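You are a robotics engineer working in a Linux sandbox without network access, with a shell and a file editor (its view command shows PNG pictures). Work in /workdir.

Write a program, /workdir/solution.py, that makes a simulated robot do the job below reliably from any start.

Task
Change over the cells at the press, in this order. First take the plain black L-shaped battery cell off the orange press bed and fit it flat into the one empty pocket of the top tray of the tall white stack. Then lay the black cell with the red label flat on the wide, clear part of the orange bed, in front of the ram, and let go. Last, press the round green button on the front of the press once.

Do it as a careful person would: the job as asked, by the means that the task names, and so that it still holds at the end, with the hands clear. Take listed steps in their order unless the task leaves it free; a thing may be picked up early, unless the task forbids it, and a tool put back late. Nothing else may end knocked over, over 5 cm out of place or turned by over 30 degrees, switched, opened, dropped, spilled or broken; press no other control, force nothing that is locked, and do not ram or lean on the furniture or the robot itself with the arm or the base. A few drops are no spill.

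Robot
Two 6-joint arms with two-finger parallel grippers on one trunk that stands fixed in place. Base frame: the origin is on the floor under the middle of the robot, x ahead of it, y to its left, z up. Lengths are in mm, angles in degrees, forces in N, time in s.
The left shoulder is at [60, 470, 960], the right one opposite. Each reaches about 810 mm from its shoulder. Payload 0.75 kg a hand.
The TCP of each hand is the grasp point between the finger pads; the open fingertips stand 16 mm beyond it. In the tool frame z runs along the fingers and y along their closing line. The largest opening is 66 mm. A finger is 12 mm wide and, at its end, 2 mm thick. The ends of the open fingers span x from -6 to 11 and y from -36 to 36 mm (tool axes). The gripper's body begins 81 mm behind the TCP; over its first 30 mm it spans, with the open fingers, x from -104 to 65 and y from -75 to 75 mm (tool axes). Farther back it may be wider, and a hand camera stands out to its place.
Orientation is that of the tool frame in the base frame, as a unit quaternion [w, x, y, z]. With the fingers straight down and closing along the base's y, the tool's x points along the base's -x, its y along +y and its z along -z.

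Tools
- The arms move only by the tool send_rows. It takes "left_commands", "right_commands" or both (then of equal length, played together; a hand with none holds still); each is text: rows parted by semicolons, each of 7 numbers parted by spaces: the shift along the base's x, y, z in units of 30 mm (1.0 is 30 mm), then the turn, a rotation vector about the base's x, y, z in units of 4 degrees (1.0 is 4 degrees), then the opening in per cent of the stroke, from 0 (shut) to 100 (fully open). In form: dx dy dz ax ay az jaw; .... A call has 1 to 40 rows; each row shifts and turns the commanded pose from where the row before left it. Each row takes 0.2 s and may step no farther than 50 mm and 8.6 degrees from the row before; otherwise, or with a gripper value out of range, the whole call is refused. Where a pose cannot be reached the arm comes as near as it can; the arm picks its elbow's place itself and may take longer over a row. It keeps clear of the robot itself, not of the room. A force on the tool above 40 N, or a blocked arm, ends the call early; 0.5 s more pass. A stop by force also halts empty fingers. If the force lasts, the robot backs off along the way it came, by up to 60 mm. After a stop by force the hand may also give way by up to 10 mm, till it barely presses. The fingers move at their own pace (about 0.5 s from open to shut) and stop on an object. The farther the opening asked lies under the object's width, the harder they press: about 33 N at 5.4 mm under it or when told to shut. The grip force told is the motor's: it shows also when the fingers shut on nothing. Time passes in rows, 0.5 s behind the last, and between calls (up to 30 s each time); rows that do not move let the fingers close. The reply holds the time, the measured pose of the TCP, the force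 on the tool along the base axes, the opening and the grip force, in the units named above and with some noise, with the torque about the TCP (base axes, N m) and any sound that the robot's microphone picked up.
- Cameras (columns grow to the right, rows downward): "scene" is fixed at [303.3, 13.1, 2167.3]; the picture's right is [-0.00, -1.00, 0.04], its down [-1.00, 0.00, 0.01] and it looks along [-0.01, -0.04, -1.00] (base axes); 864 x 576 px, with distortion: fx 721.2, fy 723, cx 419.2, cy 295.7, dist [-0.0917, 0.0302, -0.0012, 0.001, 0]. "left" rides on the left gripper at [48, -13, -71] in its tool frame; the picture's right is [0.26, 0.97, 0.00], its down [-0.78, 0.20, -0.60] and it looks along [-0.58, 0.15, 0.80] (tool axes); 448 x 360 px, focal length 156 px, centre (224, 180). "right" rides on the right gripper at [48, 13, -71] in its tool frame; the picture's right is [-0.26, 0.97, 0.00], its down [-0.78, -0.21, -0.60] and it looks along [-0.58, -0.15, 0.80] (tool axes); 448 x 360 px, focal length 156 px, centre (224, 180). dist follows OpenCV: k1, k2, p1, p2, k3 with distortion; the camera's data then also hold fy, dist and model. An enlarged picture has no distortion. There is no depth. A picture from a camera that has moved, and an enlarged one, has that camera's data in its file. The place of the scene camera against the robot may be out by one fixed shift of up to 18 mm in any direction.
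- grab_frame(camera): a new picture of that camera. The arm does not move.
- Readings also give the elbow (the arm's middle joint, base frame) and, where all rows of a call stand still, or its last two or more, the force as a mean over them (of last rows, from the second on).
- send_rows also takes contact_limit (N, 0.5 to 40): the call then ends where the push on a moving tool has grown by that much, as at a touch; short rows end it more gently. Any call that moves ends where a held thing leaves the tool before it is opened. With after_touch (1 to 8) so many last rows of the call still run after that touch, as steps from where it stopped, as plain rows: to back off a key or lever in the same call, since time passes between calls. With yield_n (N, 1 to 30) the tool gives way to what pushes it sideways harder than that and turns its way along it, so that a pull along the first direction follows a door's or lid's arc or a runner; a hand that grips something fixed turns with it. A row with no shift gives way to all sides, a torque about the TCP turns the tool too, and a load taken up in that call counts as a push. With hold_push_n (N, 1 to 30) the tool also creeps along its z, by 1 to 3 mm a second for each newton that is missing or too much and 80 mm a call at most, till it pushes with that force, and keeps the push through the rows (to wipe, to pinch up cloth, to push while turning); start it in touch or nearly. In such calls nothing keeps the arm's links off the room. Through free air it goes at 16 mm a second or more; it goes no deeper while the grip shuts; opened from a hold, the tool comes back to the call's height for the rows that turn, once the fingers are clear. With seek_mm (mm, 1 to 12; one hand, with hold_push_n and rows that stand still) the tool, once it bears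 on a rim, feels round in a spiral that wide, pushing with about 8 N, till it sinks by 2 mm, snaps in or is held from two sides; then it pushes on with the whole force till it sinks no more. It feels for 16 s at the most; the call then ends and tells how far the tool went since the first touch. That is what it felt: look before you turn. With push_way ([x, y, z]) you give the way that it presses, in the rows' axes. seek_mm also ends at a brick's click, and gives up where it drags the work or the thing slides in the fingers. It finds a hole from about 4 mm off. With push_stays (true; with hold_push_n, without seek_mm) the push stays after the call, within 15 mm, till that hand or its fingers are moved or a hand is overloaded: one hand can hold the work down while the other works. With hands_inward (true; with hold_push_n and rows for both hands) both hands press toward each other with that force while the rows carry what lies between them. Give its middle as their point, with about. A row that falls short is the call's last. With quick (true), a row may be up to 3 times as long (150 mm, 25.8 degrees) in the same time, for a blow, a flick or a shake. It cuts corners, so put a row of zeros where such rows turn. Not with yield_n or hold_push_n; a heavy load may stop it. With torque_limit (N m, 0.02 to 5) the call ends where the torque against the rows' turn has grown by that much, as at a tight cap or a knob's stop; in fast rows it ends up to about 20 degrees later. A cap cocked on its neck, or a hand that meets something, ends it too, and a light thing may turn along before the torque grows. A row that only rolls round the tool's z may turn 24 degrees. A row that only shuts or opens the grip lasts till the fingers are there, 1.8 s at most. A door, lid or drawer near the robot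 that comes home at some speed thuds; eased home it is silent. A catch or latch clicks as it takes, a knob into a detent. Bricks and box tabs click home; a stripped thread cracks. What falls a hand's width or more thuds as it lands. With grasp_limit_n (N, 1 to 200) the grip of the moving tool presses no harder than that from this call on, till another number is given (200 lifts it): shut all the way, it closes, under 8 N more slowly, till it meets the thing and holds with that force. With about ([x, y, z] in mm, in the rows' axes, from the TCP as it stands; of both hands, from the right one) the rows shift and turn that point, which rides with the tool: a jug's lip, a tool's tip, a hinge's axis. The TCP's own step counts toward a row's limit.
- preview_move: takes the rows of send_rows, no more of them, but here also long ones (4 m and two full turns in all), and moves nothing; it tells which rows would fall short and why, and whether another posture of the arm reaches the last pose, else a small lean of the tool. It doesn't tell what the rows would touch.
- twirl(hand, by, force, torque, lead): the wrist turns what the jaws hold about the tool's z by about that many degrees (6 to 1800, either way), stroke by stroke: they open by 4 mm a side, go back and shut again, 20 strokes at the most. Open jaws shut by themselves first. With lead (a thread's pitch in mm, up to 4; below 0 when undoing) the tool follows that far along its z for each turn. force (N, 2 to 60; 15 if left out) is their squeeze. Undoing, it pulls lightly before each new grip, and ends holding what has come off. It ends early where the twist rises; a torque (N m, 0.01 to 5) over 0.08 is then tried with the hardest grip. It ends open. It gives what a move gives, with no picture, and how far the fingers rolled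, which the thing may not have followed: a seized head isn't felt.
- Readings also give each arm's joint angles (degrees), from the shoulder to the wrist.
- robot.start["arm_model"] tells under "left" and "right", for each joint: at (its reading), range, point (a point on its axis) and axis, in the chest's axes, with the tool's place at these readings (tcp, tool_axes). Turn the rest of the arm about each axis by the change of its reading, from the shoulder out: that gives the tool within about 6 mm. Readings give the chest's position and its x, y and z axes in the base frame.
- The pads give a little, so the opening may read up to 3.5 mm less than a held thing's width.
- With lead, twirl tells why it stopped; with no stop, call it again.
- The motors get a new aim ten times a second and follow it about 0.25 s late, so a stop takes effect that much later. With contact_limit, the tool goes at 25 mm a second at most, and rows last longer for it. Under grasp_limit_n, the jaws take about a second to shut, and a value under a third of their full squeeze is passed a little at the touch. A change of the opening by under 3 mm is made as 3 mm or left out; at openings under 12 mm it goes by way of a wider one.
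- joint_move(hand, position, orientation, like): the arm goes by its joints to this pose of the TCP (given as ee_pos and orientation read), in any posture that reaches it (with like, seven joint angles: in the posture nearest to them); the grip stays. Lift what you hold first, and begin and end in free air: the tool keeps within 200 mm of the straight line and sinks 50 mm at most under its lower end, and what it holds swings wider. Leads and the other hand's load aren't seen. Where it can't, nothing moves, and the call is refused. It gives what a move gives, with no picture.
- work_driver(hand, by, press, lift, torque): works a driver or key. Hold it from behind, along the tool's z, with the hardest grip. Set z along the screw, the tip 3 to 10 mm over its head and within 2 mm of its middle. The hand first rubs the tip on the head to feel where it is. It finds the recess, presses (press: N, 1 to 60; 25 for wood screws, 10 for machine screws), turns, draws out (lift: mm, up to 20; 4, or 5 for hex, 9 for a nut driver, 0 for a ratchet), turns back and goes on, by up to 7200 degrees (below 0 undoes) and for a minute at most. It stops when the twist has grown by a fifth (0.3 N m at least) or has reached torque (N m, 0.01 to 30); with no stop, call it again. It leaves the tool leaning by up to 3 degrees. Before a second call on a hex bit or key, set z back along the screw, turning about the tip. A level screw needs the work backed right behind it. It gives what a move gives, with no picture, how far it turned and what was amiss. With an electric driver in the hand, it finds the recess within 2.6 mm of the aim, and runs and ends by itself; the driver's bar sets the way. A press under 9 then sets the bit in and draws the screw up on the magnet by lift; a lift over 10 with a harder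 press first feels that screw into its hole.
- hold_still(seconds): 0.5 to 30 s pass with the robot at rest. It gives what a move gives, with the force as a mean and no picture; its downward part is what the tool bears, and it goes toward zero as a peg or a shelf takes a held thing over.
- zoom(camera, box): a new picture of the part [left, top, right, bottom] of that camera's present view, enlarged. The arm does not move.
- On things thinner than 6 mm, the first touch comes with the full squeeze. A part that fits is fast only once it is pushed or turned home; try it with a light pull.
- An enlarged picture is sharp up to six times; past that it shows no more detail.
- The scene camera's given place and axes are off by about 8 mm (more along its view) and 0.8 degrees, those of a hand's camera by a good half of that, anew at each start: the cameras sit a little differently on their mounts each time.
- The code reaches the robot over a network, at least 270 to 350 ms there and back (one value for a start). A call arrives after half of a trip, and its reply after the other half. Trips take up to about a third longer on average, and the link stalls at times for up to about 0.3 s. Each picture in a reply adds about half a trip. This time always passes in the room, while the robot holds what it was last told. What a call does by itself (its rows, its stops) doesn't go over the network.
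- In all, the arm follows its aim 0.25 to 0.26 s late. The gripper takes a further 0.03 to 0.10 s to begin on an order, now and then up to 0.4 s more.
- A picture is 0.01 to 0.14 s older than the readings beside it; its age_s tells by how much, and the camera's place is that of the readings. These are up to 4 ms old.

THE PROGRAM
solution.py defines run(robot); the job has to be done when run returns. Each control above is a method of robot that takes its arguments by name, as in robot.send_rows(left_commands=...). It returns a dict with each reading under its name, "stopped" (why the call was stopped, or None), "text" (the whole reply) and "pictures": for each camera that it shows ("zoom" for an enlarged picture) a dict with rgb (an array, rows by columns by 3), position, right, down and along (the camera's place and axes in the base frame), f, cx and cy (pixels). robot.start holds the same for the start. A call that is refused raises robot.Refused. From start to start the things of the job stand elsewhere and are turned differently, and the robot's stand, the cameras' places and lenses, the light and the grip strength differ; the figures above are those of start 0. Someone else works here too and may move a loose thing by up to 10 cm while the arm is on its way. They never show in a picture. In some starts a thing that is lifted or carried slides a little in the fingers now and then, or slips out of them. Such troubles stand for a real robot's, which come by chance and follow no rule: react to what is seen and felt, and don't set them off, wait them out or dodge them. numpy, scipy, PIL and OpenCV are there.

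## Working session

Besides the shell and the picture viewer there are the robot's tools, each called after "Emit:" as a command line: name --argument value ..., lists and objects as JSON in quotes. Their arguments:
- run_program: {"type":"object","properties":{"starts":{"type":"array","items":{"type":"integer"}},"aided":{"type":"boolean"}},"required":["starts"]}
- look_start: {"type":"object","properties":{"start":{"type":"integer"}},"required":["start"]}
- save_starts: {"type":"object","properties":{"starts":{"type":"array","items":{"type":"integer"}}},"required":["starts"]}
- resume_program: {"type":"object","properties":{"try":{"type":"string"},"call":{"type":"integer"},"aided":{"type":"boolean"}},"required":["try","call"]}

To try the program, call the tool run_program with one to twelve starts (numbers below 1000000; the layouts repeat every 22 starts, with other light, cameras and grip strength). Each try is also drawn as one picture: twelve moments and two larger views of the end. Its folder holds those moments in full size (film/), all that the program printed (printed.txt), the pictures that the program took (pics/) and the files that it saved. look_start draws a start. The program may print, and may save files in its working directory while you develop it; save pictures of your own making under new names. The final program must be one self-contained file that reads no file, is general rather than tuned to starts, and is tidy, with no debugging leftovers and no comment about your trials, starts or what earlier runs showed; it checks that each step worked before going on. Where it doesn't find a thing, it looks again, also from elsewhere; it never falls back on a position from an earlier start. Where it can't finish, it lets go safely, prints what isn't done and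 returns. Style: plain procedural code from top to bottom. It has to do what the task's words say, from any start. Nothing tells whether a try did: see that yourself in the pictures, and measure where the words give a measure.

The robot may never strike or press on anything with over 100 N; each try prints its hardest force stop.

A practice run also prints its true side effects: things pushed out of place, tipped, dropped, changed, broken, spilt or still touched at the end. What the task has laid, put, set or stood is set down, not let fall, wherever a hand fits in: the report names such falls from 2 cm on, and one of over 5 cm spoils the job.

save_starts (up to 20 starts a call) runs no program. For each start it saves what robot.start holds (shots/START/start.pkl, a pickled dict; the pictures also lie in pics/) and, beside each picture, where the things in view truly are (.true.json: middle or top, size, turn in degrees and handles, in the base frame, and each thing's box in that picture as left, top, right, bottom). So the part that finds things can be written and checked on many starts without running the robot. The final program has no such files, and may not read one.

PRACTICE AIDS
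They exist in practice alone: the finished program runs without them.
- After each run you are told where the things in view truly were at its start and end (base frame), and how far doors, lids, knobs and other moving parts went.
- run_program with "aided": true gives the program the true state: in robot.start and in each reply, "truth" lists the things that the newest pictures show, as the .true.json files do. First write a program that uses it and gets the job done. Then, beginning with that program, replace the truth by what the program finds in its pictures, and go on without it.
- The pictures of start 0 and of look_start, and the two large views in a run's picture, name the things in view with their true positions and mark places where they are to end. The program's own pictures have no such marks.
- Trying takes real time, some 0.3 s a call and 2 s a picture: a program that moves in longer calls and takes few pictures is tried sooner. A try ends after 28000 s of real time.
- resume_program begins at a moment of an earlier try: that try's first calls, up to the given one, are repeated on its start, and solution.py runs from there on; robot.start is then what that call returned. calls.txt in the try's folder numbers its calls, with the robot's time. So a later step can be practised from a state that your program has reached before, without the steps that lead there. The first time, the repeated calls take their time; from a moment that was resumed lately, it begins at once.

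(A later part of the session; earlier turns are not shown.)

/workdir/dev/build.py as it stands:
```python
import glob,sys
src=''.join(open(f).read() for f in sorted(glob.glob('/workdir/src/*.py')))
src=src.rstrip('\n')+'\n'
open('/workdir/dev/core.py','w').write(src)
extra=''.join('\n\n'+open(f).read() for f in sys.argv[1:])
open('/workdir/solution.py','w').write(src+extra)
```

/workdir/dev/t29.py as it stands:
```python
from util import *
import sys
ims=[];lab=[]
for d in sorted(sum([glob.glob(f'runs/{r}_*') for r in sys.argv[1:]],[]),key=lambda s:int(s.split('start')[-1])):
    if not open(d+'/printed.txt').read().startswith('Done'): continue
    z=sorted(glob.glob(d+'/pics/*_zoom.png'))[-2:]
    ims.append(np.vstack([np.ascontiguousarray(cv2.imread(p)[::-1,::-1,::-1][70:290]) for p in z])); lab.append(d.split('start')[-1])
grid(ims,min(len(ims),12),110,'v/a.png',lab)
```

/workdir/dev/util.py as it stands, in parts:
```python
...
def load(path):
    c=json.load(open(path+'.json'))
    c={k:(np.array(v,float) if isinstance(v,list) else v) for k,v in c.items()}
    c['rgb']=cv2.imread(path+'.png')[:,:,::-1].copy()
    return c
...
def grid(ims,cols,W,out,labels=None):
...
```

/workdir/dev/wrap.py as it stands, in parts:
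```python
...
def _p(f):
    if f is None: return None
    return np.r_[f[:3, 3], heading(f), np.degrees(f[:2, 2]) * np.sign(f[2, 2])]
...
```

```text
truly, at the end (base frame, mm): battery cell middle [428.0, 201.0, 862.0], turned -89.0 degrees; top tray middle right pocket top [430.0, 201.0, 860.0], turned -89.0 degrees; red-flagged battery cell middle [426.0, -5.0, 877.0], turned -90.0 degrees; orange press bed top [425.0, -2.0, 875.0], turned -90.0 degrees; green press button middle [368.0, -110.0, 836.0], slid to -0.0 (shut 0.0, open 3.0); battery cell middle [327.0, 323.0, 862.0], turned -89.0 degrees; battery cell middle [427.0, 325.0, 862.0], turned -88.0 degrees; digital caliper middle [393.0, -440.0, 763.0], turned -167.0 degrees; cell tabs middle [365.0, 293.0, 863.0], turned to 17.4 degrees (shut 0.0, open 20.0); caliper thumb wheel middle [439.0, -434.0, 766.0], turned to 38.2 degrees (shut 0.0, open 360.0); cell tabs middle [464.0, 295.0, 863.0], turned to 17.3 degrees (shut 0.0, open 20.0); caliper slider middle [483.0, -436.0, 769.0], slid to 4.0 (shut 0.0, open 190.0); battery cell middle [525.0, 327.0, 862.0], turned -89.0 degrees; cell tray middle [428.0, 263.0, 861.0], turned -89.0 degrees; cell tray middle [428.0, 262.0, 852.0], turned -88.0 degrees; cell tray middle [427.0, 263.0, 842.0], turned -88.0 degrees
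truly, parts that move: green press button slides from 0 (shut) to 3 (open) mm: -0 at the start, -0 to 3 on the way, -0 at the end; press ram slides from 0 (shut) to 10 (open) mm: 0 at the start, 0 to 0 on the way, 0 at the end; cell tabs turns from 0 (shut) to 20 (open) degrees: 12.7 at the start, 12.7 to 12.7 on the way, 12.7 at the end; press power switch turns from -22 (shut) to 22 (open) degrees: 22 at the start, 22 to 22 on the way, 22 at the end; cell tabs turns from 0 (shut) to 20 (open) degrees: 18 at the start, 18 to 18 on the way, 18 at the end; cell tabs turns from 0 (shut) to 20 (open) degrees: -0 at the start, -0 to -0 on the way, -0 at the end; cell tabs turns from 0 (shut) to 20 (open) degrees: 17.4 at the start, 17.4 to 17.4 on the way, 17.4 at the end; cell tabs turns from 0 (shut) to 20 (open) degrees: 17.4 at the start, 17.4 to 17.4 on the way, 17.4 at the end
Done.

start 112: the program ran to its end; ended at 204 s after 79 calls; force stops 0; side effects: none; picture: runs/071_start112/film.png
truly, at the start (base frame, mm): battery cell middle [411.0, 37.0, 877.0], turned 0.0 degrees; red-flagged battery cell middle [390.0, -290.0, 762.0], turned -90.0 degrees; orange press bed top [425.0, 48.0, 875.0], turned -90.0 degrees; green press button middle [368.0, -60.0, 836.0], slid to -0.0 (shut 0.0, open 3.0); cell tabs middle [442.0, 74.0, 878.0], turned to 18.0 degrees (shut 0.0, open 20.0); cell tabs middle [368.0, 219.0, 863.0], turned to 12.7 degrees (shut 0.0, open 20.0); battery cell middle [330.0, 249.0, 862.0], turned -89.0 degrees; press ram middle [529.0, 0.0, 931.0], slid to 0.0 (shut 0.0, open 10.0); press power switch middle [348.0, -70.0, 789.0], turned to 22.0 degrees (shut -22.0, open 22.0); cell tray middle [426.0, 313.0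, 861.0], turned -89.0 degrees; cell tabs middle [364.0, 343.0, 863.0], turned to 17.4 degrees (shut 0.0, open 20.0); battery cell middle [528.0, 253.0, 862.0], turned -89.0 degrees; cell tray middle [426.0, 313.0, 852.0], turned -89.0 degrees; cell tray middle [426.0, 313.0, 842.0], turned -89.0 degrees; cell tray middle [426.0, 313.0, 833.0], turned -89.0 degrees; battery cell middle [327.0, 372.0, 862.0], turned -89.0 degrees
truly, at the end (base frame, mm): battery cell middle [428.0, 252.0, 862.0], turned -89.0 degrees; top tray middle right pocket top [429.0, 251.0, 860.0], turned -89.0 degrees; red-flagged battery cell middle [424.0, 47.0, 877.0], turned -90.0 degrees; orange press bed top [425.0, 48.0, 875.0], turned -90.0 degrees; green press button middle [368.0, -60.0, 836.0], slid to -0.0 (shut 0.0, open 3.0); battery cell middle [326.0, 373.0, 862.0], turned -89.0 degrees; battery cell middle [425.0, 375.0, 862.0], turned -89.0 degrees; cell tabs middle [364.0, 343.0, 863.0], turned to 17.4 degrees (shut 0.0, open 20.0); cell tabs middle [463.0, 345.0, 863.0], turned to 17.4 degrees (shut 0.0, open 20.0); cell tray middle [427.0, 313.0, 861.0], turned -89.0 degrees; battery cell middle [524.0, 377.0, 862.0], turned -89.0 degrees; cell tray middle [428.0, 313.0, 852.0], turned -88.0 degrees; cell tray middle [426.0, 313.0, 842.0], turned -89.0 degrees; cell tray middle [426.0, 313.0, 833.0], turned -89.0 degrees; digital caliper middle [393.0, -390.0, 763.0], turned -167.0 degrees; cell tray middle [426.0, 313.0, 823.0], turned -89.0 degrees
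truly, parts that move: green press button slides from 0 (shut) to 3 (open) mm: -0 at the start, -0 to 3 on the way, -0 at the end; cell tabs turns from 0 (shut) to 20 (open) degrees: 18 at the start, 18 to 18 on the way, 18 at the end; cell tabs turns from 0 (shut) to 20 (open) degrees: 12.7 at the start, 12.7 to 12.7 on the way, 12.7 at the end; press ram slides from 0 (shut) to 10 (open) mm: 0 at the start, 0 to 0 on the way, 0 at the end; press power switch turns from -22 (shut) to 22 (open) degrees: 22 at the start, 22 to 22 on the way, 22 at the end; cell tabs turns from 0 (shut) to 20 (open) degrees: 17.4 at the start, 17.4 to 17.4 on the way, 17.4 at the end; cell tabs turns from 0 (shut) to 20 (open) degrees: 17.4 at the start, 17.4 to 17.4 on the way, 17.4 at the end; cell tabs turns from 0 (shut) to 20 (open) degrees: 16.5 at the start, 16.4 to 16.5 on the way, 16.4 at the end
Done.

start 113: the program ran to its end; ended at 210 s after 80 calls; force stops 0; side effects: none; picture: runs/071_start113/film.png
truly, at the start (base frame, mm): battery cell middle [422.0, 44.0, 877.0], turned -15.0 degrees; red-flagged battery cell middle [390.0, -290.0, 762.0], turned -90.0 degrees; orange press bed top [425.0, 48.0, 875.0], turned -90.0 degrees; green press button middle [368.0, -60.0, 836.0], slid to -0.0 (shut 0.0, open 3.0); cell tabs middle [368.0, 219.0, 863.0], turned to 12.7 degrees (shut 0.0, open 20.0); battery cell middle [330.0, 249.0, 862.0], turned -89.0 degrees; cell tabs middle [461.0, 72.0, 878.0], turned to 18.0 degrees (shut 0.0, open 20.0); press ram middle [529.0, 0.0, 931.0], slid to 0.0 (shut 0.0, open 10.0); press power switch middle [348.0, -70.0, 789.0], turned to 22.0 degrees (shut -22.0, open 22.0); cell tray middle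 [426.0, 313.0, 861.0], turned -89.0 degrees; cell tabs middle [364.0, 343.0, 863.0], turned to 17.4 degrees (shut 0.0, open 20.0); cell tray middle [426.0, 313.0, 852.0], turned -89.0 degrees; battery cell middle [528.0, 253.0, 862.0], turned -89.0 degrees; cell tray middle [426.0, 313.0, 842.0], turned -89.0 degrees; battery cell middle [327.0, 372.0, 862.0], turned -89.0 degrees; cell tray middle [426.0, 313.0, 833.0], turned -89.0 degrees
truly, at the end (base frame, mm): battery cell middle [429.0, 250.0, 862.0], turned -89.0 degrees; top tray middle right pocket top [431.0, 251.0, 860.0], turned -89.0 degrees; red-flagged battery cell middle [424.0, 47.0, 877.0], turned -90.0 degrees; orange press bed top [425.0, 48.0, 875.0], turned -90.0 degrees; green press button middle [368.0, -60.0, 836.0], slid to -0.0 (shut 0.0, open 3.0); battery cell middle [328.0, 372.0, 862.0], turned -88.0 degrees; battery cell middle [427.0, 375.0, 862.0], turned -88.0 degrees; cell tabs middle [366.0, 343.0, 863.0], turned to 17.4 degrees (shut 0.0, open 20.0); cell tabs middle [465.0, 345.0, 863.0], turned to 17.4 degrees (shut 0.0, open 20.0); cell tray middle [428.0, 313.0, 861.0], turned -89.0 degrees; cell tray middle [428.0, 312.0, 852.0], turned -88.0 degrees; battery cell middle [526.0, 377.0, 862.0], turned -89.0 degrees; digital caliper middle [393.0, -390.0, 763.0], turned -167.0 degrees; cell tray middle [427.0, 313.0, 842.0], turned -88.0 degrees; cell tray middle [426.0, 313.0, 833.0], turned -89.0 degrees; caliper thumb wheel middle [439.0, -384.0, 766.0], turned to 38.2 degrees (shut 0.0, open 360.0)
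truly, parts that move: green press button slides from 0 (shut) to 3 (open) mm: -0 at the start, -0 to 3 on the way, -0 at the end; cell tabs turns from 0 (shut) to 20 (open) degrees: 12.7 at the start, 12.7 to 12.7 on the way, 12.7 at the end; cell tabs turns from 0 (shut) to 20 (open) degrees: 18 at the start, 18 to 18 on the way, 18 at the end; press ram slides from 0 (shut) to 10 (open) mm: 0 at the start, 0 to 0 on the way, 0 at the end; press power switch turns from -22 (shut) to 22 (open) degrees: 22 at the start, 22 to 22 on the way, 22 at the end; cell tabs turns from 0 (shut) to 20 (open) degrees: 17.4 at the start, 17.4 to 17.4 on the way, 17.4 at the end; cell tabs turns from 0 (shut) to 20 (open) degrees: 17.4 at the start, 17.4 to 17.4 on the way, 17.4 at the end; cell tabs turns from 0 (shut) to 20 (open) degrees: -0 at the start, -0 to -0 on the way, -0 at the end
Done.

start 114: the program ran to its end; ended at 206 s after 79 calls; force stops 0; side effects: none; picture: runs/071_start114/film.png
truly, at the start (base frame, mm): battery cell middle [424.0, 65.0, 877.0], turned -49.0 degrees; top tray middle right pocket top [429.0, 251.0, 860.0], turned -89.0 degrees; red-flagged battery cell middle [390.0, -290.0, 762.0], turned -90.0 degrees; orange press bed top [425.0, 48.0, 875.0], turned -90.0 degrees; green press button middle [368.0, -60.0, 836.0], slid to -0.0 (shut 0.0, open 3.0); battery cell middle [330.0, 249.0, 862.0], turned -89.0 degrees; press power switch middle [348.0, -70.0, 789.0], turned to 22.0 degrees (shut -22.0, open 22.0); cell tabs middle [472.0, 66.0, 878.0], turned to 18.0 degrees (shut 0.0, open 20.0); press ram middle [529.0, 0.0, 931.0], slid to 0.0 (shut 0.0, open 10.0); cell tabs middle [364.0, 343.0, 863.0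], turned to 17.4 degrees (shut 0.0, open 20.0); cell tray middle [426.0, 313.0, 861.0], turned -89.0 degrees; cell tabs middle [427.0, -321.0, 762.0], turned to -0.0 degrees (shut 0.0, open 20.0); battery cell middle [327.0, 372.0, 862.0], turned -89.0 degrees; cell tray middle [426.0, 313.0, 852.0], turned -89.0 degrees; cell tray middle [426.0, 313.0, 842.0], turned -89.0 degrees; battery cell middle [528.0, 253.0, 862.0], turned -89.0 degrees
truly, at the end (base frame, mm): battery cell middle [429.0, 250.0, 862.0], turned -89.0 degrees; top tray middle right pocket top [431.0, 251.0, 860.0], turned -89.0 degrees; red-flagged battery cell middle [427.0, 44.0, 877.0], turned -90.0 degrees; orange press bed top [425.0, 48.0, 875.0], turned -90.0 degrees; green press button middle [368.0, -60.0, 836.0], slid to -0.0 (shut 0.0, open 3.0); battery cell middle [328.0, 372.0, 862.0], turned -88.0 degrees; battery cell middle [427.0, 375.0, 862.0], turned -88.0 degrees; cell tabs middle [366.0, 343.0, 863.0], turned to 17.4 degrees (shut 0.0, open 20.0); cell tabs middle [465.0, 345.0, 863.0], turned to 17.4 degrees (shut 0.0, open 20.0); battery cell middle [526.0, 377.0, 862.0], turned -88.0 degrees; cell tray middle [428.0, 313.0, 861.0], turned -89.0 degrees; cell tray middle [428.0, 313.0, 852.0], turned -88.0 degrees; cell tray middle [427.0, 313.0, 842.0], turned -88.0 degrees; digital caliper middle [393.0, -390.0, 763.0], turned -167.0 degrees; cell tray middle [426.0, 313.0, 833.0], turned -89.0 degrees; cell tray middle [426.0, 313.0, 823.0], turned -89.0 degrees
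truly, parts that move: green press button slides from 0 (shut) to 3 (open) mm: -0 at the start, -0 to 3 on the way, -0 at the end; press power switch turns from -22 (shut) to 22 (open) degrees: 22 at the start, 22 to 22 on the way, 22 at the end; cell tabs turns from 0 (shut) to 20 (open) degrees: 18 at the start, 18 to 18 on the way, 18 at the end; press ram slides from 0 (shut) to 10 (open) mm: 0 at the start, 0 to 0 on the way, 0 at the end; cell tabs turns from 0 (shut) to 20 (open) degrees: 17.4 at the start, 17.4 to 17.4 on the way, 17.4 at the end; cell tabs turns from 0 (shut) to 20 (open) degrees: -0 at the start, -0 to -0 on the way, -0 at the end; cell tabs turns from 0 (shut) to 20 (open) degrees: 17.4 at the start, 17.4 to 17.4 on the way, 17.4 at the end; cell tabs turns from 0 (shut) to 20 (open) degrees: 12.7 at the start, 12.7 to 12.7 on the way, 12.7 at the end
Done.

start 115: the program ran to its end; ended at 250 s after 95 calls; force stops 0; side effects: none; picture: runs/071_start115/film.png
truly, at the start (base frame, mm): battery cell middle [431.0, 56.0, 877.0], turned -85.0 degrees; top tray middle right pocket top [429.0, 251.0, 860.0], turned -89.0 degrees; red-flagged battery cell middle [391.0, -263.0, 762.0], turned -179.0 degrees; orange press bed top [425.0, 48.0, 875.0], turned -90.0 degrees; green press button middle [368.0, -60.0, 836.0], slid to -0.0 (shut 0.0, open 3.0); cell tabs middle [368.0, 219.0, 863.0], turned to 12.7 degrees (shut 0.0, open 20.0); battery cell middle [330.0, 249.0, 862.0], turned -89.0 degrees; cell tabs middle [471.0, 29.0, 878.0], turned to 18.0 degrees (shut 0.0, open 20.0); cell tabs middle [364.0, 343.0, 863.0], turned to 17.4 degrees (shut 0.0, open 20.0); cell tray middle [426.0, 313.0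, 861.0], turned -89.0 degrees; cell tray middle [426.0, 313.0, 852.0], turned -89.0 degrees; battery cell middle [327.0, 372.0, 862.0], turned -89.0 degrees; cell tray middle [426.0, 313.0, 842.0], turned -89.0 degrees; press ram middle [529.0, 0.0, 931.0], slid to 0.0 (shut 0.0, open 10.0); cell tray middle [426.0, 313.0, 833.0], turned -89.0 degrees; battery cell middle [528.0, 253.0, 862.0], turned -89.0 degrees
truly, at the end (base frame, mm): battery cell middle [428.0, 251.0, 862.0], turned -89.0 degrees; top tray middle right pocket top [429.0, 251.0, 860.0], turned -89.0 degrees; red-flagged battery cell middle [427.0, 51.0, 877.0], turned -90.0 degrees; orange press bed top [425.0, 48.0, 875.0], turned -90.0 degrees; green press button middle [368.0, -60.0, 836.0], slid to -0.0 (shut 0.0, open 3.0); battery cell middle [327.0, 373.0, 862.0], turned -89.0 degrees; battery cell middle [426.0, 375.0, 862.0], turned -88.0 degrees; cell tabs middle [365.0, 343.0, 863.0], turned to 17.4 degrees (shut 0.0, open 20.0); cell tabs middle [464.0, 345.0, 863.0], turned to 17.4 degrees (shut 0.0, open 20.0); cell tray middle [427.0, 313.0, 861.0], turned -89.0 degrees; battery cell middle [525.0, 377.0, 862.0], turned -89.0 degrees; cell tray middle [427.0, 313.0, 852.0], turned -88.0 degrees; cell tray middle [426.0, 313.0, 842.0], turned -89.0 degrees; digital caliper middle [393.0, -390.0, 763.0], turned -167.0 degrees; cell tray middle [426.0, 313.0, 833.0], turned -89.0 degrees; caliper power key middle [460.0, -401.0, 775.0], slid to -0.0 (shut 0.0, open 1.0)
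truly, parts that move: green press button slides from 0 (shut) to 3 (open) mm: -0 at the start, -0 to 3 on the way, -0 at the end; cell tabs turns from 0 (shut) to 20 (open) degrees: 12.7 at the start, 12.7 to 12.7 on the way, 12.7 at the end; cell tabs turns from 0 (shut) to 20 (open) degrees: 18 at the start, 18 to 18 on the way, 18 at the end; cell tabs turns from 0 (shut) to 20 (open) degrees: 17.4 at the start, 17.4 to 17.4 on the way, 17.4 at the end; press ram slides from 0 (shut) to 10 (open) mm: 0 at the start, 0 to 0 on the way, 0 at the end; cell tabs turns from 0 (shut) to 20 (open) degrees: 17.4 at the start, 17.4 to 17.4 on the way, 17.4 at the end; press power switch turns from -22 (shut) to 22 (open) degrees: 22 at the start, 22 to 22 on the way, 22 at the end; cell tabs turns from 0 (shut) to 20 (open) degrees: 16.5 at the start, 16.5 to 16.5 on the way, 16.5 at the end
Done.

start 116: the program ran to its end; ended at 204 s after 83 calls; force stops 0; side effects: none; picture: runs/071_start116/film.png
truly, at the start (base frame, mm): battery cell middle [413.0, 42.0, 877.0], turned -116.0 degrees; top tray middle right pocket top [429.0, 251.0, 860.0], turned -89.0 degrees; red-flagged battery cell middle [390.0, -290.0, 762.0], turned -90.0 degrees; orange press bed top [425.0, 48.0, 875.0], turned -90.0 degrees; green press button middle [368.0, -60.0, 836.0], slid to -0.0 (shut 0.0, open 3.0); cell tabs middle [368.0, 219.0, 863.0], turned to 12.7 degrees (shut 0.0, open 20.0); battery cell middle [330.0, 249.0, 862.0], turned -89.0 degrees; cell tabs middle [433.0, -2.0, 878.0], turned to 18.0 degrees (shut 0.0, open 20.0); counter reset button middle [371.0, -8.0, 836.0], slid to -0.0 (shut 0.0, open 2.0); press ram middle [529.0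, 0.0, 931.0], slid to 0.0 (shut 0.0, open 10.0); press power switch middle [348.0, -70.0, 789.0], turned to 22.0 degrees (shut -22.0, open 22.0); cell tray middle [426.0, 313.0, 861.0], turned -89.0 degrees; cell tabs middle [364.0, 343.0, 863.0], turned to 17.4 degrees (shut 0.0, open 20.0); cell tray middle [426.0, 313.0, 852.0], turned -89.0 degrees; battery cell middle [528.0, 253.0, 862.0], turned -89.0 degrees; cell tray middle [426.0, 313.0, 842.0], turned -89.0 degrees
truly, at the end (base frame, mm): battery cell middle [428.0, 250.0, 862.0], turned -89.0 degrees; top tray middle right pocket top [430.0, 250.0, 860.0], turned -89.0 degrees; red-flagged battery cell middle [425.0, 47.0, 877.0], turned -90.0 degrees; orange press bed top [425.0, 48.0, 875.0], turned -90.0 degrees; green press button middle [368.0, -60.0, 836.0], slid to -0.0 (shut 0.0, open 3.0); battery cell middle [327.0, 372.0, 862.0], turned -88.0 degrees; battery cell middle [426.0, 375.0, 862.0], turned -88.0 degrees; cell tabs middle [365.0, 343.0, 863.0], turned to 17.4 degrees (shut 0.0, open 20.0); cell tabs middle [464.0, 345.0, 863.0], turned to 17.4 degrees (shut 0.0, open 20.0); cell tray middle [427.0, 312.0, 861.0], turned -89.0 degrees; battery cell middle [525.0, 376.0, 862.0], turned -89.0 degrees; cell tray middle [427.0, 312.0, 852.0], turned -88.0 degrees; cell tray middle [426.0, 313.0, 842.0], turned -89.0 degrees; cell tray middle [426.0, 313.0, 833.0], turned -89.0 degrees; cell tray middle [426.0, 313.0, 823.0], turned -89.0 degrees; cell tray middle [426.0, 313.0, 814.0], turned -89.0 degrees
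truly, parts that move: green press button slides from 0 (shut) to 3 (open) mm: -0 at the start, -0 to 3 on the way, -0 at the end; cell tabs turns from 0 (shut) to 20 (open) degrees: 12.7 at the start, 12.7 to 12.7 on the way, 12.7 at the end; cell tabs turns from 0 (shut) to 20 (open) degrees: 18 at the start, 18 to 18 on the way, 18 at the end; counter reset button slides from 0 (shut) to 2 (open) mm: -0 at the start, -0 to -0 on the way, -0 at the end; press ram slides from 0 (shut) to 10 (open) mm: 0 at the start, 0 to 0 on the way, 0 at the end; press power switch turns from -22 (shut) to 22 (open) degrees: 22 at the start, 22 to 22 on the way, 22 at the end; cell tabs turns from 0 (shut) to 20 (open) degrees: 17.4 at the start, 17.4 to 17.4 on the way, 17.4 at the end; cell tabs turns from 0 (shut) to 20 (open) degrees: 17.4 at the start, 17.4 to 17.4 on the way, 17.4 at the end
Done.

start 117: the program ran to its end; ended at 194 s after 77 calls; force stops 0; side effects: none; picture: runs/071_start117/film.png
truly, at the start (base frame, mm): battery cell middle [418.0, 12.0, 877.0], turned -95.0 degrees; top tray middle right pocket top [429.0, 201.0, 860.0], turned -89.0 degrees; red-flagged battery cell middle [390.0, -340.0, 762.0], turned -90.0 degrees; orange press bed top [425.0, -2.0, 875.0], turned -90.0 degrees; green press button middle [368.0, -110.0, 836.0], slid to -0.0 (shut 0.0, open 3.0); cell tabs middle [368.0, 169.0, 863.0], turned to 12.7 degrees (shut 0.0, open 20.0); battery cell middle [330.0, 199.0, 862.0], turned -89.0 degrees; cell tabs middle [452.0, -22.0, 878.0], turned to 18.0 degrees (shut 0.0, open 20.0); press ram middle [529.0, -50.0, 931.0], slid to 0.0 (shut 0.0, open 10.0); cell tabs middle [364.0, 293.0, 863.0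], turned to 17.4 degrees (shut 0.0, open 20.0); cell tray middle [426.0, 263.0, 861.0], turned -89.0 degrees; battery cell middle [327.0, 323.0, 862.0], turned -88.0 degrees; cell tray middle [426.0, 263.0, 852.0], turned -89.0 degrees; cell tray middle [426.0, 263.0, 842.0], turned -89.0 degrees; press power switch middle [348.0, -120.0, 789.0], turned to 22.0 degrees (shut -22.0, open 22.0); cell tray middle [426.0, 263.0, 833.0], turned -89.0 degrees
truly, at the end (base frame, mm): battery cell middle [429.0, 200.0, 862.0], turned -89.0 degrees; top tray middle right pocket top [430.0, 201.0, 860.0], turned -89.0 degrees; red-flagged battery cell middle [425.0, -4.0, 877.0], turned -89.0 degrees; orange press bed top [425.0, -2.0, 875.0], turned -90.0 degrees; green press button middle [368.0, -110.0, 836.0], slid to -0.0 (shut 0.0, open 3.0); battery cell middle [329.0, 322.0, 862.0], turned -88.0 degrees; battery cell middle [427.0, 325.0, 862.0], turned -88.0 degrees; cell tabs middle [367.0, 292.0, 863.0], turned to 17.4 degrees (shut 0.0, open 20.0); cell tabs middle [464.0, 295.0, 863.0], turned to 17.4 degrees (shut 0.0, open 20.0); battery cell middle [525.0, 327.0, 862.0], turned -89.0 degrees; cell tray middle [428.0, 263.0, 861.0], turned -89.0 degrees; digital caliper middle [393.0, -439.0, 763.0], turned -167.0 degrees; cell tray middle [427.0, 263.0, 852.0], turned -88.0 degrees; cell tray middle [426.0, 263.0, 842.0], turned -88.0 degrees; caliper thumb wheel middle [439.0, -434.0, 766.0], turned to 38.2 degrees (shut 0.0, open 360.0); cell tray middle [426.0, 263.0, 833.0], turned -89.0 degrees
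truly, parts that move: green press button slides from 0 (shut) to 3 (open) mm: -0 at the start, -0 to 3 on the way, -0 at the end; cell tabs turns from 0 (shut) to 20 (open) degrees: 12.7 at the start, 12.7 to 12.7 on the way, 12.7 at the end; cell tabs turns from 0 (shut) to 20 (open) degrees: 18 at the start, 18 to 18 on the way, 18 at the end; press ram slides from 0 (shut) to 10 (open) mm: 0 at the start, 0 to 0 on the way, 0 at the end; cell tabs turns from 0 (shut) to 20 (open) degrees: 17.4 at the start, 17.4 to 17.4 on the way, 17.4 at the end; press power switch turns from -22 (shut) to 22 (open) degrees: 22 at the start, 22 to 22 on the way, 22 at the end; cell tabs turns from 0 (shut) to 20 (open) degrees: 17.4 at the start, 17.4 to 17.4 on the way, 17.4 at the end; caliper thumb wheel turns from 0 (shut) to 360 (open) degrees: 38.2 at the start, 38.2 to 38.2 on the way, 38.2 at the end
Done.

start 118: the program ran to its end; ended at 111 s after 40 calls; force stops 0; side effects: cell work was dropped, not set down; picture: runs/071_start118/film.png
truly, at the start (base frame, mm): battery cell middle [435.0, 43.0, 877.0], turned 144.0 degrees; top tray middle right pocket top [429.0, 251.0, 860.0], turned -89.0 degrees; red-flagged battery cell middle [390.0, -290.0, 762.0], turned -90.0 degrees; orange press bed top [425.0, 48.0, 875.0], turned -90.0 degrees; green press button middle [368.0, -60.0, 836.0], slid to -0.0 (shut 0.0, open 3.0); cell tabs middle [368.0, 219.0, 863.0], turned to 12.7 degrees (shut 0.0, open 20.0); cell tabs middle [388.0, 31.0, 878.0], turned to 18.0 degrees (shut 0.0, open 20.0); battery cell middle [330.0, 249.0, 862.0], turned -89.0 degrees; press ram middle [529.0, 0.0, 931.0], slid to 0.0 (shut 0.0, open 10.0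); cell tray middle [426.0, 313.0, 861.0], turned -89.0 degrees; cell tabs middle [364.0, 343.0, 863.0], turned to 17.4 degrees (shut 0.0, open 20.0); cell tray middle [426.0, 313.0, 852.0], turned -89.0 degrees; cell tray middle [426.0, 313.0, 842.0], turned -89.0 degrees; battery cell middle [528.0, 253.0, 862.0], turned -89.0 degrees; battery cell middle [327.0, 372.0, 862.0], turned -89.0 degrees; cell tray middle [426.0, 313.0, 833.0], turned -89.0 degrees
truly, at the end (base frame, mm): battery cell middle [411.0, 169.0, 784.0], turned 178.0 degrees; top tray middle right pocket top [428.0, 251.0, 860.0], turned -89.0 degrees; red-flagged battery cell middle [390.0, -290.0, 762.0], turned -90.0 degrees; orange press bed top [425.0, 48.0, 875.0], turned -90.0 degrees; green press button middle [368.0, -60.0, 836.0], slid to -0.0 (shut 0.0, open 3.0); battery cell middle [327.0, 373.0, 862.0], turned -89.0 degrees; battery cell middle [426.0, 375.0, 862.0], turned -88.0 degrees; cell tabs middle [364.0, 343.0, 863.0], turned to 17.0 degrees (shut 0.0, open 20.0); cell tabs middle [463.0, 345.0, 863.0], turned to 16.9 degrees (shut 0.0, open 20.0); cell tray middle [426.0, 313.0, 861.0], turned -89.0 degrees; cell tray middle [426.0, 313.0, 852.0], turned -89.0 degrees; battery cell middle [525.0, 377.0, 862.0], turned -89.0 degrees; cell tray middle [426.0, 313.0, 842.0], turned -89.0 degrees; cell tray middle [426.0, 313.0, 833.0], turned -89.0 degrees; cell tray middle [426.0, 313.0, 823.0], turned -89.0 degrees; digital caliper middle [393.0, -390.0, 763.0], turned -167.0 degrees
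truly, parts that move: green press button slides from 0 (shut) to 3 (open) mm: -0 at the start, -0 to -0 on the way, -0 at the end; cell tabs turns from 0 (shut) to 20 (open) degrees: 12.7 at the start, 12.4 to 12.7 on the way, 12.4 at the end; cell tabs turns from 0 (shut) to 20 (open) degrees: 18 at the start, 18 to 18 on the way, 18 at the end; press ram slides from 0 (shut) to 10 (open) mm: 0 at the start, 0 to 0 on the way, 0 at the end; cell tabs turns from 0 (shut) to 20 (open) degrees: 17.4 at the start, 17.2 to 17.4 on the way, 17.2 at the end; press power switch turns from -22 (shut) to 22 (open) degrees: 22 at the start, 22 to 22 on the way, 22 at the end; cell tabs turns from 0 (shut) to 20 (open) degrees: 17.4 at the start, 16.9 to 17.4 on the way, 16.9 at the end; cell tabs turns from 0 (shut) to 20 (open) degrees: 16.5 at the start, 16.1 to 16.5 on the way, 16.1 at the end
Not done: all three steps, as the plain cell could not be brought into its pocket.

start 119: the program ran to its end; ended at 212 s after 88 calls; force stops 0; side effects: none; picture: runs/071_start119/film.png
truly, at the start (base frame, mm): battery cell middle [447.0, 58.0, 877.0], turned -135.0 degrees; top tray middle right pocket top [429.0, 251.0, 860.0], turned -89.0 degrees; red-flagged battery cell middle [390.0, -290.0, 762.0], turned -90.0 degrees; orange press bed top [425.0, 48.0, 875.0], turned -90.0 degrees; green press button middle [368.0, -60.0, 836.0], slid to -0.0 (shut 0.0, open 3.0); cell tabs middle [368.0, 219.0, 863.0], turned to 12.7 degrees (shut 0.0, open 20.0); battery cell middle [330.0, 249.0, 862.0], turned -89.0 degrees; cell tabs middle [451.0, 10.0, 878.0], turned to 18.0 degrees (shut 0.0, open 20.0); press ram middle [529.0, 0.0,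 931.0], slid to 0.0 (shut 0.0, open 10.0); press power switch middle [348.0, -70.0, 789.0], turned to 22.0 degrees (shut -22.0, open 22.0); cell tray middle [426.0, 313.0, 861.0], turned -89.0 degrees; cell tabs middle [364.0, 343.0, 863.0], turned to 17.4 degrees (shut 0.0, open 20.0); cell tray middle [426.0, 313.0, 852.0], turned -89.0 degrees; cell tray middle [426.0, 313.0, 842.0], turned -89.0 degrees; battery cell middle [528.0, 253.0, 862.0], turned -89.0 degrees; battery cell middle [327.0, 372.0, 862.0], turned -89.0 degrees
truly, at the end (base frame, mm): battery cell middle [428.0, 251.0, 862.0], turned -89.0 degrees; top tray middle right pocket top [430.0, 251.0, 860.0], turned -89.0 degrees; red-flagged battery cell middle [425.0, 48.0, 877.0], turned -90.0 degrees; orange press bed top [425.0, 48.0, 875.0], turned -90.0 degrees; green press button middle [368.0, -60.0, 836.0], slid to -0.0 (shut 0.0, open 3.0); battery cell middle [327.0, 373.0, 862.0], turned -89.0 degrees; battery cell middle [427.0, 375.0, 862.0], turned -89.0 degrees; cell tabs middle [365.0, 343.0, 863.0], turned to 17.4 degrees (shut 0.0, open 20.0); cell tabs middle [464.0, 345.0, 863.0], turned to 17.3 degrees (shut 0.0, open 20.0); cell tray middle [427.0, 313.0, 861.0], turned -89.0 degrees; battery cell middle [526.0, 377.0, 862.0], turned -89.0 degrees; cell tray middle [428.0, 313.0, 852.0], turned -88.0 degrees; digital caliper middle [393.0, -390.0, 763.0], turned -167.0 degrees; cell tray middle [427.0, 313.0, 842.0], turned -89.0 degrees; cell tray middle [426.0, 313.0, 833.0], turned -89.0 degrees; caliper thumb wheel middle [439.0, -384.0, 766.0], turned to 38.2 degrees (shut 0.0, open 360.0)
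truly, parts that move: green press button slides from 0 (shut) to 3 (open) mm: -0 at the start, -0 to 3 on the way, -0 at the end; cell tabs turns from 0 (shut) to 20 (open) degrees: 12.7 at the start, 12.7 to 12.7 on the way, 12.7 at the end; cell tabs turns from 0 (shut) to 20 (open) degrees: 18 at the start, 18 to 18 on the way, 18 at the end; press ram slides from 0 (shut) to 10 (open) mm: 0 at the start, 0 to 0 on the way, 0 at the end; press power switch turns from -22 (shut) to 22 (open) degrees: 22 at the start, 22 to 22 on the way, 22 at the end; cell tabs turns from 0 (shut) to 20 (open) degrees: 17.4 at the start, 17.4 to 17.4 on the way, 17.4 at the end; cell tabs turns from 0 (shut) to 20 (open) degrees: 17.4 at the start, 17.4 to 17.4 on the way, 17.4 at the end; cell tabs turns from 0 (shut) to 20 (open) degrees: -0 at the start, -0 to -0 on the way, -0 at the end
Done.
```

```bash
cd /workdir; python3 dev/t29.py 071; cp v/a.png v/counters.png; for s in 064_start96 071_start118; do cat runs/$s/calls.txt | tr '\n' ';' | sed 's/ s send_rows/ m/g; s/ s zoom/ z/g'; echo; ls runs/$s/pics | grep zoom.png | cut -c1-3 | tr '\n' ' '; echo; done; for d in runs/*_start8 runs/*_start30 runs/*_start52 runs/*_start74; do echo $d $(head -c 100 $d/printed.txt); done
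```

```text
1 5.7 m;2 11.1 m;3 11.4 z;4 12.1 z;5 17.7 m;6 18.1 z;7 23.4 m;8 23.8 z;9 30.6 m;10 31.1 z;11 41.1 m;12 41.5 z;13 46.0 m;14 46.5 z;15 48.8 m;16 49.3 z;17 51.6 m;18 51.9 z;19 54.2 m;20 54.5 z;21 56.9 m;22 59.0 m;23 61.3 m;24 64.5 m;25 66.2 m;26 68.6 m;27 70.4 m;28 77.3 m;29 77.7 z;30 79.5 z;31 84.8 m;32 85.1 z;33 90.4 m;34 90.9 z;35 94.5 m;36 94.9 z;37 100.0 m;38 100.5 z;39 104.1 m;40 104.5 z;41 114.3 m;42 116.0 m;
005 006 009 012 015 018 020 023 026 028 041 042 045 048 050 053 055 
1 5.5 m;2 11.4 m;3 11.7 z;4 12.3 z;5 17.9 m;6 18.2 z;7 23.6 m;8 23.9 z;9 30.7 m;10 31.1 z;11 41.1 m;12 41.5 z;13 45.9 m;14 46.3 z;15 48.7 m;16 49.0 z;17 51.3 m;18 51.7 z;19 54.0 m;20 54.4 z;21 56.6 m;22 58.2 m;23 60.5 m;24 63.6 m;25 66.1 m;26 68.3 m;27 69.9 m;28 76.8 m;29 77.2 z;30 78.9 z;31 83.8 m;32 84.1 z;33 89.4 m;34 89.8 z;35 93.4 m;36 93.7 z;37 98.9 m;38 99.3 z;39 109.1 m;40 110.5 m;
005 006 009 012 015 018 020 023 026 028 041 042 045 048 050 053 
runs/012_start8 Done.
runs/028_start30 Done.
runs/029_start30 190 False 8 30; Not done: the plain cell is not in its pocket, the red-label cell not laid, the butt
runs/037_start52 Done.
runs/046_start74 Done.
```

View /workdir/v/counters.png

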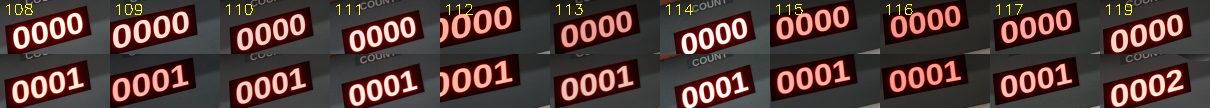

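```bash
cd /workdir; python3 - <<'EOF'
import sys; sys.path.insert(0,'dev')
from util import *
ims=[];lab=[]
for d in ('064_start96','071_start118'):
    for n in (20,28):
        ims.append(cv2.imread(f'runs/{d}/pics/{n:03d}_zoom.png')[...,::-1].copy()); lab.append(f'{d[-3:]} {n}')
    f=sorted(glob.glob(f'runs/{d}/film/*')); print(f)
grid(ims,4,330,'v/a.png',lab)
EOF
grep -n -A14 plan_grip runs/037_start52/trace.txt runs/028_start30/trace.txt 2>/dev/null | cut -c1-190 | head -40
cat > solution.py <<'EOF'
def run(robot):
    print('\n'.join(l for l in robot.start['text'].split('\n') if not l.startswith(('right', 'chest'))))
EOF
```

```text
['runs/064_start96/film/00_0s.png', 'runs/064_start96/film/01_11s.png', 'runs/064_start96/film/02_18s.png', 'runs/064_start96/film/03_31s.png', 'runs/064_start96/film/04_41s.png', 'runs/064_start96/film/05_52s.png', 'runs/064_start96/film/06_57s.png', 'runs/064_start96/film/07_70s.png', 'runs/064_start96/film/08_77s.png', 'runs/064_start96/film/09_90s.png', 'runs/064_start96/film/10_100s.png', 'runs/064_start96/film/11_116s.png']
['runs/071_start118/film/00_0s.png', 'runs/071_start118/film/01_11s.png', 'runs/071_start118/film/02_18s.png', 'runs/071_start118/film/03_31s.png', 'runs/071_start118/film/04_41s.png', 'runs/071_start118/film/05_51s.png', 'runs/071_start118/film/06_57s.png', 'runs/071_start118/film/07_70s.png', 'runs/071_start118/film/08_77s.png', 'runs/071_start118/film/09_89s.png', 'runs/071_start118/film/10_99s.png', 'runs/071_start118/film/11_111s.png']
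runs/028_start30/trace.txt:25: 12 plan_grip 2.4 48.0 [428.2 250. 860. -88. 0. 0. ] 180 28 0
runs/028_start30/trace.txt-26- 13 move@45 l [445. 51.9 910. -36. -21.4 16.9] miss [ 0.6 3.2 1.9 0. -0.5 0.3] w 66.0 e85 F [ 2. -4. 7.]
runs/028_start30/trace.txt-27- 14 fix bed True [-0.2 1.1 4.9 0.8 3. -1.6] 0.74/97
runs/028_start30/trace.txt-28- 14 measure_cell None 0.26/26
runs/028_start30/trace.txt-29- 14 measure_cell [422.7 11.9 878.6 150.5 1.7 0.2] 1.00/88
runs/028_start30/trace.txt-30- 15 move@48 l [428.9 22.8 892.2 -29.5 -21.9 13.4] miss [-1. 0.5 -0.6 0.2 -0.3 -0.2] w 48.0 e80 F [-11. 16. -1.]
runs/028_start30/trace.txt-31- 16 fix bed True [ 1. 3.7 -0.8 0.7 0.3 -2.2] 0.92/102
runs/028_start30/trace.txt-32- 16 measure_cell [425.8 15. 873.5 149.3 -0.4 1.1] 1.00/100
runs/028_start30/trace.txt-33- 17 move@50 lT [432.1 25.8 875.1 -30.7 -23.5 14.7] miss [ 0.2 -0.4 3. 0.1 -0. 0.4] w 48.0 e80 F [ 2. -7. 12.]
runs/028_start30/trace.txt-34- 18 fix bed True [ 0.9 4. -0.8 0.5 0. -2.1] 0.89/84
runs/028_start30/trace.txt-35- 18 measure_cell [425.6 15.3 873.5 149.1 -0.5 1.3] 1.00/99
runs/028_start30/trace.txt-36- 19 move@53 lT [432. 26.1 873.1 -30.9 -23.5 15. ] miss [ 0.2 -0.3 5.2 -0.3 -0.1 0.4] w 48.4 e81 F [ 2. -6. 14.]
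runs/028_start30/trace.txt-37- 20 fix bed True [ 0.8 3.5 -0.6 0.7 0.1 -2. ] 0.89/85
runs/028_start30/trace.txt-38- 20 measure_cell [425.6 14.8 873.6 149.2 -0.4 1.2] 1.00/100
runs/028_start30/trace.txt-39- 21 move@56 l [432.2 25.3 878.5 -30.3 -23.7 14.8] miss [-0.1 0.2 0.1 0. -0. -0.1] w 48.0 e81 F [-3. -1. 8.]
--
runs/028_start30/trace.txt:73: 45 plan_grip 1.3 48.0 [426. 48. 875. -90. 0. 0.] 180 22 0
runs/028_start30/trace.txt-74- 46 move@129 r [ 377.9 -288.9 797.4 89.5 -0.4 -23. ] miss [-2.5 0.1 -1.9 1.1 1.5 0.1] w 66.0 e122 F [2. 2. 7.]
runs/028_start30/trace.txt-75- 47 fix bench True [-1.7 3.2 -0.2 -0. -1.1 -2.2] False
runs/028_start30/trace.txt-76- 47 measure_cell [ 391.7 -286.1 761.7 -91.2 -1. -1.7] 0.96/96
runs/028_start30/trace.txt-77- 48 move@132 r [ 379.1 -285.9 774.8 88.8 -1.4 -23. ] miss [ 0.5 0.4 1.1 -0.1 -0.1 0.1] w 48.0 e123 F [ 4. -0. 7.]
runs/028_start30/trace.txt-78- 49 fix bench True [-1.7 3.2 -0.2 -0. -1.1 -2.2] False
runs/028_start30/trace.txt-79- 49 measure_cell [ 391.6 -286.9 761.2 -91.3 -0.8 -1.7] 0.95/95
runs/028_start30/trace.txt-80- 50 move@134 rT [ 379. -286.7 762.3 88.7 -1.3 -23. ] miss [-0.6 -0.1 1.8 0.1 -0.3 0.1] w 47.7 e124 F [ 0. -1. 10.]
runs/028_start30/trace.txt-81- 51 fix bench True [-1.7 3.2 -0.2 -0. -1.1 -2.2] False
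runs/028_start30/trace.txt-82- 51 measure_cell [ 391.3 -287.5 761.4 -91.3 -0.7 -1.5] 0.90/88
runs/028_start30/trace.txt-83- 52 move@137 rT [ 378.7 -287.3 760.6 88.7 -1.1 -22.8] miss [ 0.1 0.5 3.6 0. -0.4 0.1] w 46.8 e123 F [-18. -3. 12.]
runs/028_start30/trace.txt-84- 53 fix bench True [-1.7 3.2 -0.2 -0. -1.1 -2.2] False
runs/028_start30/trace.txt-85- 53 measure_cell [ 391.4 -287.4 761.3 -91.2 -1.4 -1.7] 0.91/89
runs/028_start30/trace.txt-86- 54 move@139 r [ 379. -286.8 764.2 88.8 -1.5 -22.9] miss [ 0. 0.1 0. -0.2 0.2 -0. ] w 46.8 e123 F [-8. -3. 10.]
runs/028_start30/trace.txt-87- 55 set_opening@141 0 34.7 30.9
```

Emit:
resume_program --try "071_start118" --call 24 --aided true

```text
start 118: the program ran to its end; ended at 64 s after 0 calls; force stops 0; side effects: cell work was dropped, not set down; picture: runs/072_start118/film.png
truly, at the start (base frame, mm): battery cell middle [435.0, 43.0, 877.0], turned 144.0 degrees; top tray middle right pocket top [429.0, 251.0, 860.0], turned -89.0 degrees; red-flagged battery cell middle [390.0, -290.0, 762.0], turned -90.0 degrees; orange press bed top [425.0, 48.0, 875.0], turned -90.0 degrees; green press button middle [368.0, -60.0, 836.0], slid to -0.0 (shut 0.0, open 3.0); cell tabs middle [368.0, 219.0, 863.0], turned to 12.7 degrees (shut 0.0, open 20.0); cell tabs middle [388.0, 31.0, 878.0], turned to 18.0 degrees (shut 0.0, open 20.0); battery cell middle [330.0, 249.0, 862.0], turned -89.0 degrees; press ram middle [529.0, 0.0, 931.0], slid to 0.0 (shut 0.0, open 10.0); cell tray middle [426.0, 313.0, 861.0], turned -89.0 degrees; cell tabs middle [364.0, 343.0, 863.0], turned to 17.4 degrees (shut 0.0, open 20.0); cell tray middle [426.0, 313.0, 852.0], turned -89.0 degrees; cell tray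 middle [426.0, 313.0, 842.0], turned -89.0 degrees; battery cell middle [528.0, 253.0, 862.0], turned -89.0 degrees; battery cell middle [327.0, 372.0, 862.0], turned -89.0 degrees; cell tray middle [426.0, 313.0, 833.0], turned -89.0 degrees
truly, at the end (base frame, mm): battery cell middle [411.0, 169.0, 784.0], turned 178.0 degrees; top tray middle right pocket top [429.0, 251.0, 860.0], turned -89.0 degrees; red-flagged battery cell middle [390.0, -290.0, 762.0], turned -90.0 degrees; orange press bed top [425.0, 48.0, 875.0], turned -90.0 degrees; green press button middle [368.0, -60.0, 836.0], slid to -0.0 (shut 0.0, open 3.0); cell tabs middle [368.0, 219.0, 863.0], turned to 12.7 degrees (shut 0.0, open 20.0); cell tray middle [426.0, 313.0, 861.0], turned -89.0 degrees; battery cell middle [330.0, 249.0, 862.0], turned -89.0 degrees; battery cell middle [528.0, 253.0, 862.0], turned -89.0 degrees; cell tray middle [426.0, 313.0, 852.0], turned -89.0 degrees; cell tray middle [426.0, 313.0, 842.0], turned -89.0 degrees; cell tray middle [426.0, 313.0, 833.0], turned -89.0 degrees; cell tray middle [426.0, 313.0, 823.0], turned -89.0 degrees; cell tabs middle [463.0, 345.0, 863.0], turned to 17.4 degrees (shut 0.0, open 20.0); cell tabs middle [364.0, 343.0, 863.0], turned to 17.4 degrees (shut 0.0, open 20.0); cell tray middle [426.0, 313.0, 814.0], turned -89.0 degrees
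truly, parts that move: green press button slides from 0 (shut) to 3 (open) mm: -0 at the start, -0 to -0 on the way, -0 at the end; cell tabs turns from 0 (shut) to 20 (open) degrees: 12.7 at the start, 12.7 to 12.7 on the way, 12.7 at the end; cell tabs turns from 0 (shut) to 20 (open) degrees: 18 at the start, 18 to 18 on the way, 18 at the end; press ram slides from 0 (shut) to 10 (open) mm: 0 at the start, 0 to 0 on the way, 0 at the end; cell tabs turns from 0 (shut) to 20 (open) degrees: 17.4 at the start, 17.4 to 17.4 on the way, 17.4 at the end; press power switch turns from -22 (shut) to 22 (open) degrees: 22 at the start, 22 to 22 on the way, 22 at the end; cell tabs turns from 0 (shut) to 20 (open) degrees: 17.4 at the start, 17.4 to 17.4 on the way, 17.4 at the end; cell tabs turns from 0 (shut) to 20 (open) degrees: 16.5 at the start, 16.5 to 16.5 on the way, 16.5 at the end
clock: 63.6
left_ee_pos: [422.2, 219.6, 936.6]
left_orientation: [0.191, 0.284, 0.937, -0.071]
left_contact_force: [-6.9, 3.6, -2.1]
left_moment: [-0.2, -0.28, -0.01]
left_grip_width: 0.0
left_gripper_force: 23.5
left_joint angles: [34.1, 6.1, 0.0, 110.0, 1.8, 40.3, -0.7]
left_elbow: [136.0, 419.0, 1252.0]
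left joints allow a turn about the tool's z of: [170.0, -170.0]
stopped in row 8 (left hand): the held thing left the tool; the commanded pose is now the measured one
```

View /workdir/v/a.png

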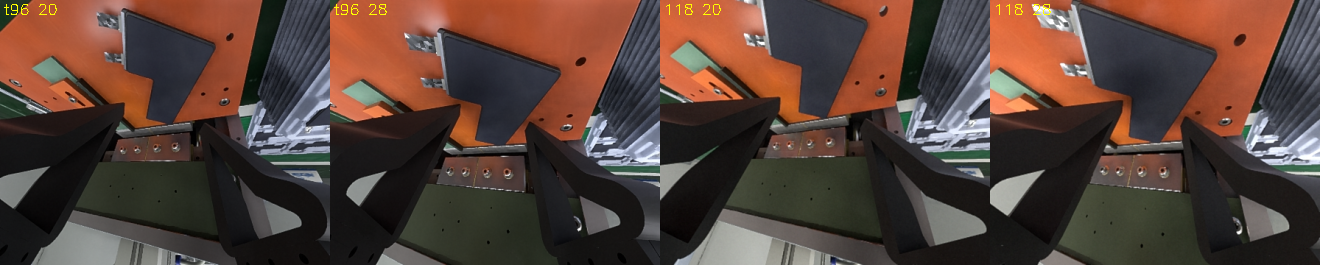

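```bash
cd /workdir; cat > dev/x16.py <<'EOF'
_old_transfer = transfer
def transfer(arm, labelled, *a):
    print(_old_transfer(arm, labelled, *a)); return False
def park(arm, _p=park):
    if len(_LOG) < 40: _p(arm)
EOF
python3 dev/build.py dev/wrap.py dev/x16.py; for d in 037_start52 046_start74; do python3 - <<EOF
import json,glob,numpy as np
np.set_printoptions(precision=1,suppress=True)
for p in sorted(glob.glob('runs/$d/pics/*_zoom.json'))[5:11]:
    j=json.load(open(p)); print('$d',p[-13:-10],np.array(j['position']))
EOF
done; for d in 064_start96 071_start118; do python3 - <<EOF
import json,glob,numpy as np
np.set_printoptions(precision=1,suppress=True)
for p in sorted(glob.glob('runs/$d/pics/*_zoom.json'))[5:10]:
    j=json.load(open(p)); print('$d',p[-13:-10],np.array(j['position']))
EOF
done
```

```text
037_start52 018 [ 361.9  100.5 1034.8]
037_start52 020 [369.8  81.7 969.5]
037_start52 023 [370.2  79.1 948.7]
037_start52 025 [372.   78.7 939.6]
037_start52 028 [372.   78.9 939.4]
037_start52 035 [437.6 174.7 962.3]
046_start74 018 [ 359.3  101.1 1035.9]
046_start74 021 [370.2  88.1 959.4]
046_start74 023 [369.8  86.5 939. ]
046_start74 026 [369.4  87.2 932.1]
046_start74 028 [369.6  86.8 932.2]
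046_start74 035 [435.8 168.4 954.9]
064_start96 018 [ 361.7   96.4 1042.2]
064_start96 020 [369.3  81.6 970.1]
064_start96 023 [371.9  81.4 948.6]
064_start96 026 [370.2  79.4 939.4]
064_start96 028 [370.5  79.2 940.1]
071_start118 018 [ 361.2   94.7 1042.2]
071_start118 020 [374.4  86.  970. ]
071_start118 023 [371.6  80.4 947.6]
071_start118 026 [372.6  81.6 939.3]
071_start118 028 [373.6  81.4 939.4]
```

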